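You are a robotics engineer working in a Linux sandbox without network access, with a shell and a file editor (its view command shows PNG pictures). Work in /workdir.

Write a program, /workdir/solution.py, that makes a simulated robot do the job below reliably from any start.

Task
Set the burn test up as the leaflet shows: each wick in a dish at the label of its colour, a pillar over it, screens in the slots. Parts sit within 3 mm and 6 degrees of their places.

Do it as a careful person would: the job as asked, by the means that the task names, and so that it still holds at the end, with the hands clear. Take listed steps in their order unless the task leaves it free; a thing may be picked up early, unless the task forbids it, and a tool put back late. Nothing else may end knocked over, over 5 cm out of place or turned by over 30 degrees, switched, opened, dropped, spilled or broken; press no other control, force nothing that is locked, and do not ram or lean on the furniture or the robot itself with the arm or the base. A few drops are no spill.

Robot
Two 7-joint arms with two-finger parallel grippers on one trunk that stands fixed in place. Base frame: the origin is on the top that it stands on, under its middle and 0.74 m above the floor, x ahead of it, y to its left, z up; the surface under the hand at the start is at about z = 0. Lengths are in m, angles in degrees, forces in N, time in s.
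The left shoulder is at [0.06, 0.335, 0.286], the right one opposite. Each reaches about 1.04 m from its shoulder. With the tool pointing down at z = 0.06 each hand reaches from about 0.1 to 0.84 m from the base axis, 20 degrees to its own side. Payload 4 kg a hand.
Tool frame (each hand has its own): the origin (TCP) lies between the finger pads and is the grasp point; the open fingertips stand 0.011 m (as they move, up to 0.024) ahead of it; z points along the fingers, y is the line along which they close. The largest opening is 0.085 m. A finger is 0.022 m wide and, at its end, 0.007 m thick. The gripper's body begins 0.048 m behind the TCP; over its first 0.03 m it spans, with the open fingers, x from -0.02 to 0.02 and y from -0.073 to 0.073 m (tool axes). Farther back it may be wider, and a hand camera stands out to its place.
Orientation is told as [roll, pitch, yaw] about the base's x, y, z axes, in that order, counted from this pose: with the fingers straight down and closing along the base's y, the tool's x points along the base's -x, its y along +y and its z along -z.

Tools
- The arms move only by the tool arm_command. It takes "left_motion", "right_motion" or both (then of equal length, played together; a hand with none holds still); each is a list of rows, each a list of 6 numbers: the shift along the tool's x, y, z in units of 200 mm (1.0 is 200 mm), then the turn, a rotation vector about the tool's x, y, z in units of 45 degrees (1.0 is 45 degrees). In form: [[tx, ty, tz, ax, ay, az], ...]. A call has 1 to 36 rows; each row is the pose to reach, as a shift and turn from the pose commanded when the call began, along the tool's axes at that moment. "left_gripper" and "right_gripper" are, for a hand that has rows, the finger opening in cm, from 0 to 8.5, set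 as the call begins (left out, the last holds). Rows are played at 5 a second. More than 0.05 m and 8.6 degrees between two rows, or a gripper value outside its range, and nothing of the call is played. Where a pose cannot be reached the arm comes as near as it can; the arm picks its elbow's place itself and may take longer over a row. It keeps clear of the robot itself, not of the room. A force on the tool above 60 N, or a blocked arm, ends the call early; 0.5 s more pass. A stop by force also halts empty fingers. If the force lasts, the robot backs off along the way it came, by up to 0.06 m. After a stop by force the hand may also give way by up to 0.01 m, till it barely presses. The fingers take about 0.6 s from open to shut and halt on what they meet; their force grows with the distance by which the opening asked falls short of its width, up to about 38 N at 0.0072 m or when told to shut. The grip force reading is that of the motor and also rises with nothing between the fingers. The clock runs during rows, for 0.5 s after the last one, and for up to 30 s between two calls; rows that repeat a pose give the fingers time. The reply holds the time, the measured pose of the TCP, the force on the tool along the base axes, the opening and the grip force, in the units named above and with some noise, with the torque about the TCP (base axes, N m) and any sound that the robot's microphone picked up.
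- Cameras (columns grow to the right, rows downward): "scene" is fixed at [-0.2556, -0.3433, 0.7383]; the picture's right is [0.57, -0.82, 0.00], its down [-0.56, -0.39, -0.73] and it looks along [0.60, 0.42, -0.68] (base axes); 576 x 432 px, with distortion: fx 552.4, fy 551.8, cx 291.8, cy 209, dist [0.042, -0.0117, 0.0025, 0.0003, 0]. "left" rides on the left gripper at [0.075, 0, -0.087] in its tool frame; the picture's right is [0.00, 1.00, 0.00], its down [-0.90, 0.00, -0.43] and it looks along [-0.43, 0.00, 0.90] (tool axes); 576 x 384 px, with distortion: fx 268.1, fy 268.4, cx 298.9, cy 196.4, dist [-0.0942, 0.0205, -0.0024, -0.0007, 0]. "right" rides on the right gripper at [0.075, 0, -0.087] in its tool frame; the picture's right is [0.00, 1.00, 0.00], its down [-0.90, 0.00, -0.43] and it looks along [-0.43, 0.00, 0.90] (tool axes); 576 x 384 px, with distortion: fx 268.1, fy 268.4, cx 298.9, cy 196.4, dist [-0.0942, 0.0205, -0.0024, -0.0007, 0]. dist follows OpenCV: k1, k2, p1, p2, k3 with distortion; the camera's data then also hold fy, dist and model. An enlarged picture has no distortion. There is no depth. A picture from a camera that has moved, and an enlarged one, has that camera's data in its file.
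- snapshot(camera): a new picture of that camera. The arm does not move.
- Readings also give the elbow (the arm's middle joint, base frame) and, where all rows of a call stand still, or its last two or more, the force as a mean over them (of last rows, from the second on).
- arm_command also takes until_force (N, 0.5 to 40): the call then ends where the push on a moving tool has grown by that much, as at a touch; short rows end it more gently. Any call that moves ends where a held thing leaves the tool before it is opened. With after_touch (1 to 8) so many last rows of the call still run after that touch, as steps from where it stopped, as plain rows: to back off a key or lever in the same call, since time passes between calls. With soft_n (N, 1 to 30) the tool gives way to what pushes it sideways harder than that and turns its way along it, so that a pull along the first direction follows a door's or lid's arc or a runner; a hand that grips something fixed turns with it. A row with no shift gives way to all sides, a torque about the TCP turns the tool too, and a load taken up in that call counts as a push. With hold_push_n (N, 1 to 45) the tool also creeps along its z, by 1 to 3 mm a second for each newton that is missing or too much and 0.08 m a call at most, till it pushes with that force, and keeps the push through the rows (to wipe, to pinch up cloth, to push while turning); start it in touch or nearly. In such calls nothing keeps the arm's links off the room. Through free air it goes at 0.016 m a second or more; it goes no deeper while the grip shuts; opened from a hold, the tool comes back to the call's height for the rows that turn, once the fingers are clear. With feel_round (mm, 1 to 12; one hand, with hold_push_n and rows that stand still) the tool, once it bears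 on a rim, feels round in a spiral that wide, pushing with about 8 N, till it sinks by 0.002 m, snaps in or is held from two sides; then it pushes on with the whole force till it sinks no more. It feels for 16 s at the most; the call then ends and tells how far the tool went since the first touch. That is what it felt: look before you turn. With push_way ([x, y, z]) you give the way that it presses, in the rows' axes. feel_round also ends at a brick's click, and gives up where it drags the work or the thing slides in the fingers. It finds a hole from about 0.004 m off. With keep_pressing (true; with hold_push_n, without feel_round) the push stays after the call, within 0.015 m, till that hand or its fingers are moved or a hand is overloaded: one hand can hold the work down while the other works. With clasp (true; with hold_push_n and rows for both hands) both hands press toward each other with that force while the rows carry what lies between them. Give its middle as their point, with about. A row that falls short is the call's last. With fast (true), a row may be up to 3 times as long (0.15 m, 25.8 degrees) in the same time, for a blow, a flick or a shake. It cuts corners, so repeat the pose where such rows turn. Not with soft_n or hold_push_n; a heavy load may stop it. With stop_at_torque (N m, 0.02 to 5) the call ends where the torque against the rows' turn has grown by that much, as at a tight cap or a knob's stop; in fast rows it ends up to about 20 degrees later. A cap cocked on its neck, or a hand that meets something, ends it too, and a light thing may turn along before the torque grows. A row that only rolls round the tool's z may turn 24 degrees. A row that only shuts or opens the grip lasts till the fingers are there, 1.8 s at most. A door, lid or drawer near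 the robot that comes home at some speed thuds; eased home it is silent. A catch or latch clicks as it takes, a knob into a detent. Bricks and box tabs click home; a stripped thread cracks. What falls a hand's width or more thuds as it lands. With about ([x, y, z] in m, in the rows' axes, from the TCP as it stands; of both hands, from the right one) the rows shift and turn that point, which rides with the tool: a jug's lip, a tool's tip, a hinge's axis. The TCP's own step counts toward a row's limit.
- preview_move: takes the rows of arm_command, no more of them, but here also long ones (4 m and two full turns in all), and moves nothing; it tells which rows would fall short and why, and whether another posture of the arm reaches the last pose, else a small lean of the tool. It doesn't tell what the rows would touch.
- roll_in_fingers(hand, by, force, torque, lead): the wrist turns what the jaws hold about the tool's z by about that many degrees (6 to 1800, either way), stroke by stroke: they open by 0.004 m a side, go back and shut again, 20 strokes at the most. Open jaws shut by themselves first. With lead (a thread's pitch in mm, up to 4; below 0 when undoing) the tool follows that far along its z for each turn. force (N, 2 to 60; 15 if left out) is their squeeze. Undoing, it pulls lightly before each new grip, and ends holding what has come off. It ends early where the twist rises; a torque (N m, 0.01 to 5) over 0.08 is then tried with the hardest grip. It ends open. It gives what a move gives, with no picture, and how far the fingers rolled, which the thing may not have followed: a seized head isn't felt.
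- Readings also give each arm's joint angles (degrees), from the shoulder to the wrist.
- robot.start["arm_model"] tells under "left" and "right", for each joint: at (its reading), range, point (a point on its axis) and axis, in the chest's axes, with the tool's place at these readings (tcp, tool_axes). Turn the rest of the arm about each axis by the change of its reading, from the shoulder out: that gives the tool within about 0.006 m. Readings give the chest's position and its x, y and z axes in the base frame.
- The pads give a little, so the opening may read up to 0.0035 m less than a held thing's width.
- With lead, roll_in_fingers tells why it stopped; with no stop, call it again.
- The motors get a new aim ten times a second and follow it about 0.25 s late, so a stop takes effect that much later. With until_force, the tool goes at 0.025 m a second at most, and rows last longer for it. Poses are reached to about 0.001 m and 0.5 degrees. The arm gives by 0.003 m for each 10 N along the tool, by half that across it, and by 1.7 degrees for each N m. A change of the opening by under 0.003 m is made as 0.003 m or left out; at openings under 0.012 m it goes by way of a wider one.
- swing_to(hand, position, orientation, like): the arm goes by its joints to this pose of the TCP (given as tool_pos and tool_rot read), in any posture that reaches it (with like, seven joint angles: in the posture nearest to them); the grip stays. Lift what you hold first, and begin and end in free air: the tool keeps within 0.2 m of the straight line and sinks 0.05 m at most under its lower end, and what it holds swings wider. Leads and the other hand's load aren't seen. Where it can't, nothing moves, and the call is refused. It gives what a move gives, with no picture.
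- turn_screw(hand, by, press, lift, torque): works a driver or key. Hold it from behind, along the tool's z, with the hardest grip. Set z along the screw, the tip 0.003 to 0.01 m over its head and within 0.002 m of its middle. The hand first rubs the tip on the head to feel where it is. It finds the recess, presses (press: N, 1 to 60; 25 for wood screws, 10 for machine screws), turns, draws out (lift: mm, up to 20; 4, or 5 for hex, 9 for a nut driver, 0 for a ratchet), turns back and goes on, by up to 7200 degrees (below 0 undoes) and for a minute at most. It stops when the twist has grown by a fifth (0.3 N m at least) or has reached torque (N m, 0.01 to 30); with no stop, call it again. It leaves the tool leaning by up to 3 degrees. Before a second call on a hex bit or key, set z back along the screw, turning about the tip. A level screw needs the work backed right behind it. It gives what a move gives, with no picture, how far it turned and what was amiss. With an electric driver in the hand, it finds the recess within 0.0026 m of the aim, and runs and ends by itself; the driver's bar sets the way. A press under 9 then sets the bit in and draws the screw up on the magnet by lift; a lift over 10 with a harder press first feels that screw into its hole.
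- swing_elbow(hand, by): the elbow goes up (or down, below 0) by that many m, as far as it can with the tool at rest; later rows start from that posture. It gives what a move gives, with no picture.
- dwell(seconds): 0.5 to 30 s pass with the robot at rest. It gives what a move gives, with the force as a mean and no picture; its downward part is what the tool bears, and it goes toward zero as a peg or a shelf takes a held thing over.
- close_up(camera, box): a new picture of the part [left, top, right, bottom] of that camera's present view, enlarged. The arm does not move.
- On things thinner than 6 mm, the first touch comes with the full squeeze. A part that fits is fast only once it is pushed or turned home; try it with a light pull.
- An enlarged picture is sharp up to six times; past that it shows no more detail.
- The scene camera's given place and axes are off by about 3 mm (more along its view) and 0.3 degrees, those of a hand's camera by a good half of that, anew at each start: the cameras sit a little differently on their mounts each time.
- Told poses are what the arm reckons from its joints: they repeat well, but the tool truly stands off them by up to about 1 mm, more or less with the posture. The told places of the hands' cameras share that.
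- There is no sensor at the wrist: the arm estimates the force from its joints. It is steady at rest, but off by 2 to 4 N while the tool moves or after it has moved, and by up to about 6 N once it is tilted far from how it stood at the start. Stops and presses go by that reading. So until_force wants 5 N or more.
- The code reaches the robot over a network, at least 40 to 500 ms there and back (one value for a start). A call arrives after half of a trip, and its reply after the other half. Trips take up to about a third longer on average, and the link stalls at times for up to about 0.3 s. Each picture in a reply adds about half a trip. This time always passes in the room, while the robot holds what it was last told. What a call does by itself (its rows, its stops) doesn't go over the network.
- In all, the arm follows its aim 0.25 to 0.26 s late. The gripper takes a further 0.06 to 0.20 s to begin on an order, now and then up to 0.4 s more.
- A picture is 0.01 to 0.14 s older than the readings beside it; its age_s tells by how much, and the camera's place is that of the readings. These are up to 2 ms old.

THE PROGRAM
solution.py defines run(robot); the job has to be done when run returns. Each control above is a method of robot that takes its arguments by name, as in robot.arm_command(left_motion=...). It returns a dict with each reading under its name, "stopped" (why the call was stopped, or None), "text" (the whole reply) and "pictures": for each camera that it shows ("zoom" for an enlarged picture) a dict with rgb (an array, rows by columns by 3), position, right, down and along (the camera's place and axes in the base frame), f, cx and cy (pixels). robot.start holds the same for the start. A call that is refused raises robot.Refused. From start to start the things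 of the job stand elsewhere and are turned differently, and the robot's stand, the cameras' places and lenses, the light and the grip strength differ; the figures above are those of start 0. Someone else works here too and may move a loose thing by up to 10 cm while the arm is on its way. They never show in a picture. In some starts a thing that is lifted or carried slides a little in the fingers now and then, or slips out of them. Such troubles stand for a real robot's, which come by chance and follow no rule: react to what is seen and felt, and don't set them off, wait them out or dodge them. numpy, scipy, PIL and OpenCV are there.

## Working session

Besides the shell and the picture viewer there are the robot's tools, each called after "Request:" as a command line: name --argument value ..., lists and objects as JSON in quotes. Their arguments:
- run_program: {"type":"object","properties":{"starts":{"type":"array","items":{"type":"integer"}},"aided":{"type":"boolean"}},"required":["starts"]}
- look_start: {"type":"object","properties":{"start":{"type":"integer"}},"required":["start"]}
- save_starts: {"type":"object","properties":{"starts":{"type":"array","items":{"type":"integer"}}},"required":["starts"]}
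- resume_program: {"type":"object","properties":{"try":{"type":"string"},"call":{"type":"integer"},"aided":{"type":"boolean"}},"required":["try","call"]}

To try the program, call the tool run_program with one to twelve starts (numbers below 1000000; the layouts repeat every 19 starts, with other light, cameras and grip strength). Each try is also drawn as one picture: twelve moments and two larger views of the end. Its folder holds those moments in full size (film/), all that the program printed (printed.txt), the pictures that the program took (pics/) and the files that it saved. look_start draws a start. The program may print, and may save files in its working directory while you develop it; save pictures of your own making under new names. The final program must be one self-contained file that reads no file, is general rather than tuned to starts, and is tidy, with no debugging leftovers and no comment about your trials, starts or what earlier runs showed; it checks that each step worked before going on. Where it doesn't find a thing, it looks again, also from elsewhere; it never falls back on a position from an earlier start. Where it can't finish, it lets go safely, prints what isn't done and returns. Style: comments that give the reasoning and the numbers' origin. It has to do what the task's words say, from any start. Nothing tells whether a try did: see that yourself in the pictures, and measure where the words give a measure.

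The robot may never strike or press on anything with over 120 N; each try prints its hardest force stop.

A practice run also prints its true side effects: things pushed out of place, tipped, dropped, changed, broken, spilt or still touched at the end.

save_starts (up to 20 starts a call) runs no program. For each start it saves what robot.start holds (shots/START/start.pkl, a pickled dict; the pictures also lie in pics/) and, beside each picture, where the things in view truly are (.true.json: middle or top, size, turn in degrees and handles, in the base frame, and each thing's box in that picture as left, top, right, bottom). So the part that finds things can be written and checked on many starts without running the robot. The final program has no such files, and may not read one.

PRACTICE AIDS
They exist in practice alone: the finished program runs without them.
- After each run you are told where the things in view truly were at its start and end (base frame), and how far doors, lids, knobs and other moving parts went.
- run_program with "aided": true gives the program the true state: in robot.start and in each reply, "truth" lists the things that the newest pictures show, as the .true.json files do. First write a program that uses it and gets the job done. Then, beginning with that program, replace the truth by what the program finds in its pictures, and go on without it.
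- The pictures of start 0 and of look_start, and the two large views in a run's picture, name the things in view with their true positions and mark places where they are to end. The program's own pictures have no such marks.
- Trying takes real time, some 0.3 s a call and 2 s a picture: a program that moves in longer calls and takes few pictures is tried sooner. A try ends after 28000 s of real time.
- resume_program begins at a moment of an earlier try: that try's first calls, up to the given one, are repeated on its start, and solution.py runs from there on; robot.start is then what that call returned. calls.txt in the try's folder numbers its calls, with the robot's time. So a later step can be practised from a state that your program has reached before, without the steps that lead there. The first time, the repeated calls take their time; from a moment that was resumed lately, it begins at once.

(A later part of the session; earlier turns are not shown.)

```bash
cd /workdir; cat src/b_fit.py
```

```text
# ---------------------------------------------------------------------------------------------
# Pictures, and outlines fitted to them
# ---------------------------------------------------------------------------------------------
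def camera_of(picture):
    axes = np.column_stack([picture[key] for key in ("right", "down", "along")])
    return pose_of(picture["position"], Rotation.from_matrix(axes).as_matrix())


class View:
    """An enlarged (so undistorted) picture of a hand camera."""

    def __init__(self, picture, hand, tool, gap, mount):
        self.hand, self.tool, self.mount = hand, tool, mount
        self.f, self.centre = picture["f"], np.array([picture["cx"], picture["cy"]])
        self.told = camera_of(picture)
        # The offset of 15 grey levels keeps the grain of dark areas from growing in the logarithm.
        self.log = cv2.GaussianBlur(np.log(picture["rgb"].astype(np.float32) + 15), (0, 0), 0.8)
        self.size = np.array(self.log.shape[1::-1])
        self.clear = np.ones(self.log.shape[:2], np.uint8)
        for low, high in finger_boxes(gap, gap)[[0, 1, 2, 4, 5, 6]]:
            self.cover(self.clear, place(tool, corners(low - 0.5 * MM, high + 0.5 * MM)))

    @property
    def camera(self):
        """The told pose, corrected by the hand's mount error (shared by all views of that hand)."""
        return self.told @ self.mount

    def project(self, points):
        local = place(inverse(self.camera), points)
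        depth = np.maximum(local[..., 2:], 0.01)
        return self.f * local[..., :2] / depth + self.centre, depth[..., 0]

    def ray(self, pixel):
        return unit(self.camera[:3, :3] @ np.append((pixel - self.centre) / self.f, 1))

    def cover(self, mask, points):
        """Blanks the convex hull of these points in a mask."""
        cv2.fillConvexPoly(mask, cv2.convexHull(np.rint(self.project(points)[0]).astype(np.int32)), 0)

    def read(self, image, pixels):
        """Bilinear samples of an image at a 2-D array of pixels; zero outside of it."""
        return cv2.remap(image, pixels.astype(np.float32), None, cv2.INTER_LINEAR)

    def shows(self, pixels, mask=None):
        inside = np.all((pixels > 3) & (pixels < self.size - 4), axis=-1)
        u, v = np.moveaxis(np.clip(np.rint(pixels), 0, self.size - 1).astype(int), -1, 0)
        return inside & ((self.clear if mask is None else mask)[v, u] > 0)


# An outline is an array of samples [point, direction of the edge, hue], made for an eye in the
# thing's frame. With a hue, only a fall of that hue toward the edge's right counts as an edge.
def line(a, b, count, hue=(0, 0, 0)):
    a, b = np.asarray(a, float), np.asarray(b, float)
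    points = a + (np.arange(count)[:, None] + 0.5) / count * (b - a)
    return np.hstack([points, np.tile(np.append(unit(b - a), hue), (count, 1))])


def ring(radius, z, count):
    angle = (np.arange(count) + 0.5) * 2 * np.pi / count
    cos, sin, zero = np.cos(angle), np.sin(angle), np.zeros(count)
    return np.column_stack([radius * cos, radius * sin, zero + z, -sin, cos] + [zero] * 4)


def rectangle(x, y, half, z, pitch, hue=(0, 0, 0)):
    ends = [np.array([x + dx, y + dy, z]) for dx, dy in corners_2d(half)]
    return np.vstack([line(a, b, max(4, int(gap_between(a, b) / pitch)), hue)
                      for a, b in zip(ends, ends[1:] + ends[:1])])


def flanks(radius, low, high, eye, count, hue=(0, 0, 0)):
    """The two straight edges of a cylinder's silhouette."""
    toward = unit(eye * [1, 1, 0])
    cos = min(radius / max(np.hypot(*eye[:2]), 1e-6), 1)
    ahead, side = radius * cos * toward, radius * np.sqrt(1 - cos ** 2) * np.cross(UP, toward)
    return np.vstack([line(ahead + side + low * UP, ahead + side + high * UP, count, hue),
                      line(ahead - side + high * UP, ahead - side + low * UP, count, hue)])


def facing(samples, eye):
    """Those samples of a ring at which the cylinder's wall faces the eye."""
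    return samples[np.sum((eye - samples[:, :3])[:, :2] * samples[:, :2], axis=1) > 0]


def dish_outline(eye):
    """The wall begins over a chamfer of 1.5 mm."""
    radius, top = HALF["dish"], HEIGHT["dish"]
    foot = ring(radius, 1.5 * MM, 40)
    if eye[2] < top:
        return np.vstack([foot if eye[2] < 0 else facing(foot, eye), facing(ring(radius, top, 48), eye)])
    # The conical seat in the floor shows where the line of sight clears the wall.
    seat = ring(12.5 * MM, 7 * MM, 24)
    sight = eye - seat[:, :3]
    at_rim = seat[:, :2] + sight[:, :2] * (top - seat[:, 2:3]) / sight[:, 2:]
    return np.vstack([ring(radius, top, 48), ring(DISH_BORE, top, 48), facing(foot, eye),
                      seat[np.linalg.norm(at_rim, axis=1) < DISH_BORE - MM]])


def pillar_outline(eye):
    """The foot has a funnel 16 mm wide, the top a chamfer of 1 mm and the 3.8 mm bore."""
    radius, top = HALF["pillar"], HEIGHT["pillar"]
    foot, shoulder = ring(radius, 0, 40), ring(radius, top - MM, 40)
    samples = [flanks(radius, 3 * MM, top - 3 * MM, eye, 16)] if np.hypot(*eye[:2]) > 2 * radius else []
    samples += [foot, ring(8 * MM, 0, 16)] if eye[2] < 0 else [facing(foot, eye)]
    if eye[2] > top:
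        samples += [facing(shoulder, -eye), facing(ring(radius - MM, top, 40), eye), ring(1.9 * MM, top, 12)]
    else:
        samples += [facing(shoulder, eye)]
    return np.vstack(samples)


def wick_outline(eye, colour):
    """The tab, the coloured stem above its 6.5 mm collar, and the stem's two ends."""
    hue, top, collar = STEM_HUES[colour], HEIGHT["wick"], 6.5 * MM
    toward = unit(eye * [1, 1, 0])
    side = 0.5 * STEM_R * np.cross(UP, toward)
    # Of each round end the picture shows the half that sticks out farthest.
    tip = top * UP - STEM_R * toward * (1 if eye[2] > top else -1)
    root = collar * UP + STEM_R * toward
    # Seen edge-on, the tab is just a stroke that any straight edge could stand in for.
    tab = ring(HALF["wick"], 0.8 * MM, 10 + int(26 * abs(unit(eye)[2])))
    return np.vstack([tab, flanks(STEM_R, 9 * MM, top - MM, eye, 24, hue),
                      line(tip + side, tip - side, 5, hue), line(root - side, root + side, 3, hue)])


def screen_outline(eye):
    """The faces mirror their surroundings, but the top edge shines. Of the upright edges those
    count that belong to a face which is turned to the eye."""
    half, top = np.array([HALF["screen"], SCREEN_HALF_THICK]), HEIGHT["screen"]
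    samples = [rectangle(0, 0, half, top, 3 * MM, WHITE)]
    for corner in corners_2d(half):
        if np.any(np.sign(corner) * eye[:2] > half):
            samples.append(line([*corner, 20 * MM], [*corner, top - 3 * MM], 10))
    return np.vstack(samples)


def slab_outline(labels):
    samples = [rectangle(0, 0, SLAB_HALF, SLAB_TOP, 10 * MM)]
    samples += [rectangle(x, SLOT_Y, SLOT_HALF, SLAB_TOP, 5 * MM) for x in SLOT_X]
    samples += [rectangle(x, LABEL_Y, LABEL_HALF, SLAB_TOP, 3 * MM, HUES[colour])
                for x, colour in zip(RECESS_X, labels)]
    samples = np.vstack(samples)
    return lambda eye: samples


def outline_of(part):
    if part.kind == "wick":
        return lambda eye: wick_outline(eye, part.colour)
    return {"dish": dish_outline, "pillar": pillar_outline, "screen": screen_outline}[part.kind]


BLOOM = 1.1  # leaves the labels and slots their true size in the pictures
RANDOM = np.random.default_rng(0)
PEAKS = 5  # edges kept for each sample
FAINT_EDGE = 0.03  # change of log colour per pixel that counts half; the grain gives about 0.01


@dataclass
class Edges:
    """What the pictures show across each visible sample of an outline. Offsets are in m at the
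    sample's depth; a small motion of the sample changes them by its part along the normal."""
    points: np.ndarray
    normals: np.ndarray
    offsets: np.ndarray
    weights: np.ndarray
    blur: np.ndarray
    tinted: np.ndarray

    @staticmethod
    def join(many):
        return Edges(*(np.concatenate(field_) for field_ in zip(*(vars(e).values() for e in many))))

    def slopes(self, pivot):
        """How the offsets depend on a twist about the pivot."""
        return np.hstack([self.normals, np.cross(self.points - pivot, self.normals)])

    def support(self):
        """For each sample, how well an edge backs it where it now lies (0 to 1)."""
        return np.max(self.weights * np.exp(-0.5 * (self.offsets / self.blur[:, None]) ** 2), axis=1)


def find_edges(outline, pose, view, span, hidden_by=()):
    """Searches a view for edges up to span to both sides of the outline."""
    camera, mask = view.camera, view.clear.copy()
    for points in hidden_by:
        view.cover(mask, points)
    samples = outline(place(inverse(pose), camera[:3, 3]))
    samples = samples[view.shows(view.project(place(pose, samples[:, :3]))[0], mask)]
    points, hues = place(pose, samples[:, :3]), samples[:, 6:]
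    if not len(points):
        return Edges(points, points, np.zeros((0, PEAKS)), np.zeros((0, PEAKS)), np.zeros(0), np.zeros(0, bool))
    pixels, depth = view.project(points)
    normals = unit(np.cross(points - camera[:3, 3], samples[:, 3:6] @ pose[:3, :3].T))
    across = normals @ camera[:3, :2]
    pixel = depth / view.f * np.linalg.norm(across, axis=1)
    reach = int(np.clip(span / np.median(pixel), 5, 80)) + 2
    steps = np.arange(-reach, reach + 1)
    profile = pixels[:, None] + steps[:, None] * unit(across)[:, None]
    colours = view.read(view.log, profile)
    fall = (colours[:, :-2] - colours[:, 2:]) / 2
    grey = fall.mean(axis=2)
    # Without a hue any change counts; one of colour counts more than one of shade.
    plain = np.sqrt(grey ** 2 + 2 * np.sum((fall - grey[..., None]) ** 2, axis=2))
    tinted = hues.any(axis=1)
    strength = np.where(tinted[:, None], np.einsum("msc,mc->ms", fall, hues), plain)
    before, here, after = strength[:, :-2], strength[:, 1:-1], strength[:, 2:]
    peaks = np.where((here > before) & (here >= after) & view.shows(profile[:, 2:-2], mask), np.maximum(here, 0), 0)
    # A parabola places the peak between pixels. The lens blurs light, not its logarithm, which
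    # pushes the peak to the dark side by about its slope times its width squared: take that back.
    bend = np.maximum(2 * here - before - after, 1e-6)
    exact = steps[2:-2] + np.clip((0.5 * (after - before) - BLOOM * grey[:, 1:-1] * here) / bend, -1.5, 1.5)
    best = np.argsort(-peaks, axis=1)[:, :PEAKS]
    peaks, exact = np.take_along_axis(peaks, best, 1), np.take_along_axis(exact, best, 1)
    # The told poses of the camera are good to about 0.3 mm from one view to the next.
    return Edges(points, normals, exact * pixel[:, None], peaks ** 2 / (peaks ** 2 + FAINT_EDGE ** 2),
                 np.hypot(0.8 * pixel, 0.3 * MM), tinted)


def settle(edges, slopes, prior, starts, span):
    """The step that lays the samples on their edges, in units of the expected spread.

    Each start is drawn to the nearest strong edges within a window that narrows from span down to
    the blur (so outliers drop out); the start that ends with most support wins. prior is the way
    that has been gone already, which costs its square."""
    # Neighbouring samples share their errors, so each one counts as a quarter of a measurement.
    scaled = slopes / (2 * edges.blur[:, None])
    products = (scaled[:, :, None] * scaled[:, None, :]).reshape(len(scaled), -1)
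    steps, size = starts, len(prior)
    for share in (0.3, 0.2, 0.12, 0.06, 0, 0):
        misses = edges.offsets - (steps @ slopes.T)[..., None]
        pulls = edges.weights * np.exp(-0.5 * (misses / np.maximum(share * span, edges.blur)[:, None]) ** 2)
        best = pulls.argmax(axis=2)[..., None]
        miss, pull = np.take_along_axis(misses, best, 2)[..., 0], np.take_along_axis(pulls, best, 2)[..., 0]
        normal = (pull @ products).reshape(-1, size, size) + np.eye(size)
        slope = (pull * miss / (2 * edges.blur)) @ scaled - (prior + steps)
        steps = steps + np.linalg.solve(normal, slope[..., None])[..., 0]
    return steps[np.argmax(pull.sum(axis=1) - np.sum((prior + steps) ** 2, axis=1))]


def fit(outline, pose, views, spread, pivot, axes=np.eye(3), hidden_by=()):
    """Fits an outline to the views. spread gives the expected error along (mm) and about (degrees)
    the axes through the pivot. Returns the pose and the edges that are found there."""
    spread = np.append(np.multiply(spread[:3], MM), np.radians(spread[3:]))
    basis = np.kron(np.eye(2), axes) * spread
    size = np.max(gap_between(place(pose, outline(UP)[:, :3]), pivot))
    span = 2.5 * np.hypot(spread[:3].max(), 0.7 * size * spread[3:].max())
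    way = np.zeros(6)
    for share, count in ((1, 48), (0.4, 12), (0.1, 1)):
        edges = Edges.join([find_edges(outline, pose, view, share * span, hidden_by) for view in views])
        if len(edges.points) < 12:
            return pose, edges
        starts = share * RANDOM.standard_normal((count, 6)) * (np.arange(count) > 0)[:, None]
        step = settle(edges, edges.slopes(pivot) @ basis, way, starts, share * span / 2)
        twist = basis @ step
        pose, pivot, way = twisted(pose, twist, pivot), pivot + twist[:3], way + step
    return pose, Edges.join([find_edges(outline, pose, view, 0, hidden_by) for view in views])


def score_of(edges):
    """The share of an outline that the pictures back."""
    return edges.support().mean() if len(edges.points) >= 12 else 0.0


def calibrate(views, outline, slab):
    """Corrects the mount of one hand's camera (told to about 2 mm and 0.2 degrees) from views of
    the slab at several turns of the wrist, and returns the slab's pose as that hand sees it."""
    mount, way = views[0].mount, np.zeros(9)
    spread = np.append(np.array([2, 2, 3, 5, 5]) * MM, np.radians([0.2, 0.2, 0.2, 2]))
    for span in np.array([10, 6, 3, 1, 0]) * MM:
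        found, slopes = [], []
        for view in views:
            edges, camera = find_edges(outline, slab, view, span), view.camera
            by_camera = -edges.slopes(camera[:3, 3]) @ np.kron(np.eye(2), camera[:3, :3])
            by_slab = edges.slopes(slab[:3, 3])
            found.append(edges)
            slopes.append(np.hstack([by_camera[:, :3], by_slab[:, :2], by_camera[:, 3:], by_slab[:, 5:]]))
        step = settle(Edges.join(found), np.vstack(slopes) * spread, way, np.zeros((1, 9)), span)
        way, change = way + step, step * spread
        mount[:] = mount @ pose_of(change[:3], Rotation.from_rotvec(change[5:8]).as_matrix())
        slab = twisted(slab, np.array([*change[3:5], 0, 0, 0, change[8]]), slab[:3, 3])
    return slab
```

```bash
cd /workdir; cat src/c_find.py src/d_room.py
```

```text
# ---------------------------------------------------------------------------------------------
# Finding the things in the survey pictures
# ---------------------------------------------------------------------------------------------
# Plans of the table: cell [row, column] lies at x = PLAN_X + row * CELL, y = PLAN_Y + column * CELL.
CELL, PLAN_X, PLAN_Y, PLAN_SHAPE = 2 * MM, -0.02, -0.46, (350, 640)
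# The evidence from which a part counts as seen: between what real parts get and what cloth, wood
# grain or print get. Close pictures show less clutter.
SEEN, SEEN_CLOSE = {"dish": 0.41, "wick": 0.56, "pillar": 0.57, "screen": 0.48}, 0.4


def cell_point(row, column, z):
    return np.stack(np.broadcast_arrays(PLAN_X + row * CELL, PLAN_Y + column * CELL, z), -1)


def cell_of(points):
    index = np.rint((points[..., :2] - [PLAN_X, PLAN_Y]) / CELL).astype(int)
    return np.clip(index[..., 0], 0, PLAN_SHAPE[0] - 1), np.clip(index[..., 1], 0, PLAN_SHAPE[1] - 1)


def balanced(view):
    """Log colours with the table at zero: it is grey and fills most of a survey picture."""
    greyish = np.abs(view.log - view.log.mean(axis=2, keepdims=True)).max(axis=2) < 0.22
    return view.log - np.median(view.log[greyish & (view.clear > 0)], axis=0)


def plan_of(views, cues, z):
    """The mean of one cue picture per view on the plane at height z. What really lies at that
    height falls on the same cells from all views; the rest is smeared out."""
    total, count = 0, 0
    for view, cue in zip(views, cues):
        lens = np.array([[view.f, 0, view.centre[0]], [0, view.f, view.centre[1]], [0, 0, 1]])
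        cells = np.array([[0, CELL, PLAN_X], [CELL, 0, PLAN_Y], [0, 0, z], [0, 0, 1]])
        seen = view.clear.astype(np.float32)[..., None]
        both = cv2.warpPerspective(np.dstack([cue, np.ones_like(seen)]).astype(np.float32) * seen,
                                   lens @ inverse(view.camera)[:3] @ cells, PLAN_SHAPE[::-1],
                                   flags=cv2.INTER_LINEAR | cv2.WARP_INVERSE_MAP)
        total, count = total + both[..., :-1], count + both[..., -1:]
    return np.squeeze(total / np.maximum(count, 2))


def blobs(plan, z, radius, most):
    """The middles of the most marked patches of about that radius in a plan."""
    size = radius / CELL
    marked = cv2.GaussianBlur(plan, (0, 0), 0.5 * size) - cv2.GaussianBlur(plan, (0, 0), 1.2 * size)
    rows, columns = np.nonzero((marked == ndimage.maximum_filter(marked, int(1.5 * size))) & (marked > 0.05))
    best = np.argsort(-marked[rows, columns])[:most]
    return cell_point(rows[best], columns[best], z)


def bars(plan, z, half, most, headings):
    """The poses (x along the bar) at which a rectangle covers the most marked cells of a plan."""
    reach = int(np.hypot(*half) / CELL) + 1
    offsets = np.stack(np.mgrid[-reach:reach + 1, -reach:reach + 1], -1) * CELL
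    cover = []
    for heading in headings:
        inside = np.clip((half - np.abs(offsets @ about("z", heading)[:2, :2])) / CELL + 0.5, 0, 1).prod(axis=2)
        cover.append(cv2.filter2D(plan.astype(np.float32), -1, inside / inside.sum(), borderType=cv2.BORDER_CONSTANT))
    best, heading = np.max(cover, axis=0), np.take(headings, np.argmax(cover, axis=0))
    rows, columns = np.nonzero((best == ndimage.maximum_filter(best, 2 * reach)) & (best > 0.4))
    order = np.argsort(-best[rows, columns])[:most]
    return [pose_of(cell_point(row, column, z), about("z", heading[row, column]))
            for row, column in zip(rows[order], columns[order])]


def thin(cue, level):
    """0 to 1 where a cue stands out by level in a line of under 11 pixels."""
    ridge = cv2.morphologyEx(cue.astype(np.float32), cv2.MORPH_TOPHAT, np.ones((11, 11), np.uint8))
    return cv2.dilate(np.clip(ridge / level - 0.4, 0, 1), np.ones((3, 3), np.uint8))


def streaks(volume, heights, shortest, longest):
    """Middle and direction of each straight run of marked cells in a stack of plans."""
    labels, _ = ndimage.label(volume > 0.55, np.ones((3, 3, 3)))
    for index, box in enumerate(ndimage.find_objects(labels), 1):
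        level, row, column = (cells + part.start for cells, part in zip(np.nonzero(labels[box] == index), box))
        if len(level) < 10:
            continue
        points, weights = cell_point(row, column, heights[level]), volume[level, row, column] - 0.5
        middle = np.average(points, axis=0, weights=weights)
        variance, axes = np.linalg.eigh(np.cov(points.T, aweights=weights))
        if shortest < np.sqrt(12 * variance[2]) < longest and variance[1] < 0.4 * variance[2]:
            yield middle, axes[:, 2]


def views_of(point, views):
    """The views that show a point; those of one hand if it has three, as the arms differ by 1 mm."""
    showing = [view for view in views if view.shows(view.project(point)[0])]
    own = max(([view for view in showing if view.hand == hand] for hand in HANDS), key=len)
    return own if len(own) >= 3 else showing


def find_slab(views):
    """The slab's pose and the colours of its labels from -x to +x, or None."""
    colours = [balanced(view) for view in views]
    plans = plan_of(views, [np.clip(c @ np.array(list(HUES.values())).T - 0.3, 0, 0.4) / 0.4 for c in colours], SLAB_TOP)
    spots = {colour: blobs(plans[..., i].copy(), SLAB_TOP, 15 * MM, 8) for i, colour in enumerate(HUES)}
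    best, best_score = None, 0.45
    for labels in itertools.permutations(HUES):
        for first, middle, last in itertools.product(*(spots[colour] for colour in labels)):
            # A blob may lie anywhere along its 60 mm label.
            if abs(gap_between(first, last) - 0.2) > 0.05 or gap_between((first + last) / 2, middle) > 0.04:
                continue
            along = unit(last - first)
            turn = np.column_stack([along, np.cross(UP, along), UP])
            pose = pose_of((first + middle + last) / 3 - turn @ [0, LABEL_Y, SLAB_TOP], turn)
            pose, edges = fit(slab_outline(labels), pose, views_of(middle, views), (12, 4, 0, 0, 0, 2), pose[:3, 3], turn)
            if score_of(edges) > best_score:
                best, best_score = (pose, labels), score_of(edges)
    return best


def posed(kind, middle, axis, colour=""):
    return Part(kind, pose_of(middle - axis * HEIGHT[kind] / 2, least_turn(UP, axis)), colour)


def guesses(kind, views):
    """Rough poses in which parts of a kind may lie, each with the spread of its error."""
    colours = [balanced(view) for view in views]
    whites = [np.clip(c.min(axis=2) / 0.5, 0, 1) for c in colours]
    headings = about("z", np.arange(0, 360, 30))[:, :, 0]
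    if kind == "dish":
        for spot in blobs(plan_of(views, whites, 24 * MM), 18 * MM, HALF[kind], 10):
            for axis in (UP, *unit(UP + 0.3 * headings[::2])):
                yield posed(kind, spot, axis), (4, 4, 4, 7, 7, 0)
    elif kind == "pillar":
        yellows = [np.clip((c @ YELLOW - 0.25) / 0.35, 0, 1) for c in colours]
        # The top of a standing pillar may be burnt out to white.
        tops = plan_of(views, [np.maximum(y, np.clip(c[..., 1] / 0.5 - 0.5, 0, 1)) for y, c in zip(yellows, colours)], 57 * MM)
        for spot in blobs(tops, 31 * MM, HALF[kind], 24):
            yield posed(kind, spot, UP), (5, 5, 5, 2, 2, 0)
        for spot in blobs(plan_of(views, yellows, 26 * MM), 22 * MM, HALF[kind], 24):
            for axis in headings[:6]:
                yield posed(kind, spot, axis), (6, 6, 4, 3, 3, 10)
    elif kind == "wick":
        heights = np.arange(2, 92, 4) * MM
        cues = [np.dstack([thin(c @ hue, 0.2) for hue in STEM_HUES.values()]) for c in colours]
        volume = np.stack([plan_of(views, cues, z) for z in heights])
        tabs = blobs(plan_of(views, whites, 7 * MM), 40 * MM, HALF[kind], 30)
        for i, colour in enumerate(HUES):
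            for middle, axis in streaks(volume[..., i], heights, 25 * MM, 100 * MM):
                for sign in (1, -1):
                    yield posed(kind, middle - sign * axis * 3 * MM, sign * axis, colour), (6, 6, 6, 7, 7, 7)
            for spot in tabs:
                yield posed(kind, spot, UP, colour), (3, 3, 4, 1, 1, 0)
            # A wick that lies on its tab's rim and its tip has its middle 6 mm over the ground.
            for level in np.searchsorted(heights, 5 * MM + np.array([0, BOARD_TOP, SLAB_TOP])):
                for bar in bars(volume[level, ..., i], heights[level], np.array([28, 1]) * MM, 6, range(0, 180, 6)):
                    for sign in (1, -1):
                        axis = unit(sign * bar[:3, 0] - LYING_WICK_SLOPE * UP)
                        yield posed(kind, bar[:3, 3] - 3 * MM * axis, axis, colour), (6, 6, 2, 2, 2, 3)
    else:
        top = np.array([BOARD_TOP + HEIGHT[kind]])
        plan = plan_of(views, [thin(c.min(axis=2), 0.25) for c in colours], top[0])
        for middle, axis in streaks(plan[None], top, 45 * MM, 110 * MM):
            turn = np.column_stack([axis, np.cross(UP, axis), UP])
            yield Part(kind, pose_of(middle - UP * HEIGHT[kind], turn)), (4, 4, 2, 2, 2, 2)


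def evidence(part, edges):
    """The share of a part's outline that the pictures back; of a wick, stem and tab each."""
    if part.kind != "wick" or min(edges.tinted.sum(), (~edges.tinted).sum()) < 6:
        return score_of(edges)
    support = edges.support()
    return np.sqrt(support[edges.tinted].mean() * support[~edges.tinted].mean())


def stem_colour(part, views):
    """Which hue stands out most along a wick's stem, against the ground 4 mm to both sides."""
    stem, contrasts = place(part.pose, np.linspace(20, 64, 20)[:, None] * MM * UP), []
    for view in views:
        side = unit(np.cross(stem - view.camera[:3, 3], part.pose[:3, 2]))
        pixels = view.project(stem + np.array([-4, 0, 4])[:, None, None] * MM * side)[0]
        left, middle, right = view.read(view.log, pixels)
        contrasts.append((middle - (left + right) / 2)[view.shows(pixels).all(axis=0)])
    contrast = np.median(np.vstack(contrasts + [np.zeros(3)]), axis=0)
    return max(HUES, key=lambda colour: contrast @ HUES[colour])


def refit(part, views, spread, axes=np.eye(3), hidden_by=()):
    """The part as these views show it, and the evidence for it."""
    pose, edges = fit(outline_of(part), part.pose, views, spread, part.middle, axes, hidden_by)
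    return Part(part.kind, pose, part.colour), evidence(part, edges)


def find_parts(kind, views):
    """The parts of a kind that two or more views show, the surest first."""
    found = []
    for guess, spread in guesses(kind, views):
        showing = views_of(guess.middle, views)
        if len(showing) < 2:
            continue
        part, score = refit(guess, showing, spread)
        if score > 0.55 * SEEN[kind]:
            # A second search from there gets out of near misses, and tries a pillar end for end.
            again = [part, posed(kind, part.middle, -part.pose[:3, 2])] if kind == "pillar" else [part]
            found += [(part, score)] + [refit(other, showing, spread) for other in again]
    kept = []
    for part, score in sorted(found, key=lambda entry: -entry[1]):
        if score > SEEN[kind] and all(gap_between(part.middle, other.middle) > 20 * MM for other in kept):
            if kind != "wick" or stem_colour(part, views) == part.colour:
                kept.append(part)
    return kept


# ---------------------------------------------------------------------------------------------
# What the arms have to keep off
# ---------------------------------------------------------------------------------------------
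BOARD_HALF, RACK_HALF, RACK_TOP = np.array([120, 80]) * MM, np.array([47, 11]) * MM, 27 * MM
WOOD = np.array([0.24, 0.19])  # log R/G and log G/B of the boards, against the table
# The leaflet is a wedge whose face leans back by 0.53 of its height. A wall may be right behind it.
LEAFLET_HALF, LEAFLET_TOP, LEAFLET_DEPTH, LEAFLET_LEAN = 0.21, 0.265, 0.19, 0.53
FAR_LIMIT, RIGHT_LIMIT = 0.6, -0.43  # the survey shows no more of the table than this
LINK_R = 50 * MM


def chain(points, radius, pitch):
    """Spheres [x, y, z, radius] along the lines that join the points."""
    runs = [np.linspace(a, b, int(gap_between(a, b) / pitch) + 2) for a, b in itertools.pairwise(np.array(points))]
    return np.pad(np.vstack(runs), ((0, 0), (0, 1)), constant_values=radius)


# The robot's middle post (foot, bracket, pole), as the hand cameras show it.
POST = np.vstack([chain([(0, 0, 0), (0, 0, 0.04)], 0.055, 0.02), chain([(-0.1, 0, 0.097), (0.06, 0, 0.097)], 0.035, 0.02),
                  chain([(0, 0, 0.11), (-0.155, 0, 0.75)], 0.025, 0.025)])


def hull(kind):
    """Points all over a part, closer to one another than a finger is wide."""
    half, top = HALF[kind], HEIGHT[kind]
    if kind == "screen":
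        return np.vstack([line((-half, 0, z), (half, 0, z), 16) for z in np.linspace(0, top, 8)])[:, :3]
    if kind == "wick":
        return np.vstack([ring(half, 0, 12)[:, :3], np.linspace(0, top, 15)[:, None] * UP])
    return np.vstack([ring(half, z, 24) for z in np.linspace(0, top, 4)])[:, :3]


HULLS = {kind: hull(kind) for kind in HALF}


def spheres_of(part):
    return np.pad(place(part.pose, HULLS[part.kind]), ((0, 0), (0, 1)), constant_values=STEM_R)


def footprint(pose, half):
    """The cells of the plan under a rectangle."""
    cells = place(inverse(pose), cell_point(*np.indices(PLAN_SHAPE), 0))
    return np.all(np.abs(cells[..., :2]) < half, axis=-1)


def grown(mask, distance):
    """A mask widened by a distance; a negative one narrows it."""
    if distance < 0:
        return ~grown(~mask, -distance)
    return cv2.distanceTransform((~mask).astype(np.uint8), cv2.DIST_L2, 5) * CELL <= distance


class Room:
    """The heights of boards, slab and cloths over the table, the leaflet and the walls."""

    def __init__(self, views, slab):
        colours = [balanced(view) for view in views]
        plan = plan_of(views, colours, 0)
        # The leaflet's foot is a long straight step from grey to white; its frame has y toward the robot.
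        white = np.clip(plan.mean(axis=2) / 0.25, 0, 1)
        step = np.clip(np.roll(white, -3, axis=0) - np.roll(white, 3, axis=0), 0, 0.6) / 0.6
        feet = bars(step, 0, np.array([LEAFLET_HALF, CELL]), 1, range(60, 121))
        self.leaflet = feet[0] if feet else pose_of((FAR_LIMIT, 0, 0), about("z", 90))
        wood = gap_between(-np.diff(plan_of(views, colours, BOARD_TOP), axis=2), WOOD) < 0.13
        self.boards = np.zeros(PLAN_SHAPE, bool)
        for board in bars(wood, 0, BOARD_HALF, 2, range(0, 180, 3)):
            self.boards |= footprint(board, BOARD_HALF + CELL)
        # Cloth is what else is coloured and, unlike any part, over 70 mm wide; its corners go with it.
        coloured = (np.ptp(plan, axis=2) > 0.2) & ~self.boards & ~footprint(slab, SLAB_HALF + 10 * MM)
        coloured = grown(grown(coloured, 12 * MM), -12 * MM)
        self.cloth = coloured & grown(grown(coloured, -35 * MM), 90 * MM)
        self.racks = np.zeros(PLAN_SHAPE, bool)
        self.furnish(slab, [])

    def furnish(self, slab, loose):
        """Updates the heights with the slab's place and with what the loose parts tell."""
        for part in loose:
            if part.kind == "pillar":
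                self.cloth &= ~footprint(pose_of(part.middle), 45 * MM)
            if part.kind == "screen" and tilt_of(part.pose) < 6:
                self.racks |= footprint(part.pose, RACK_HALF)
        # One picture tells no heights of cloth: it is taken for a heap up to 0.13 m high.
        heap = np.minimum(ndimage.distance_transform_edt(self.cloth) * CELL * 1.2, 0.13)
        self.heights = np.max([heap, self.boards * BOARD_TOP, self.racks * RACK_TOP,
                               footprint(slab, SLAB_HALF + CELL) * SLAB_TOP], axis=0)

    def clearance(self, points):
        """How far points are from all of that; below zero they are inside."""
        along, ahead, height = np.moveaxis(place(inverse(self.leaflet), points), -1, 0)
        return np.min([height - self.heights[cell_of(points)], ahead + LEAFLET_DEPTH, points[..., 1] - RIGHT_LIMIT,
                       np.max([(ahead + LEAFLET_LEAN * height) / np.hypot(1, LEAFLET_LEAN),
                               np.abs(along) - LEAFLET_HALF, height - LEAFLET_TOP], axis=0)], axis=0)

    def holds(self, part):
        """Whether a part can be there; the leaflet has pictures of parts."""
        along, ahead, _ = place(inverse(self.leaflet), part.middle)
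        return ahead > 0 or abs(along) > LEAFLET_HALF

    def rested(self, part):
        """The part set square on the ground, if it is as near to that as the survey's error."""
        pose = part.pose
        if tilt_of(pose) < 3 and part.kind != "screen":
            pose = posed(part.kind, part.middle, UP).pose
        points = place(pose, HULLS[part.kind])
        under = self.heights[cell_of(points)]
        gap = np.min(points[:, 2] - under) - STEM_R * (part.kind == "wick" and tilt_of(pose) > 3) / 2
        flat = np.ptp(under) == 0
        return Part(part.kind, shifted(pose, -gap * UP) if flat and abs(gap) < 4 * MM else pose, part.colour)
```

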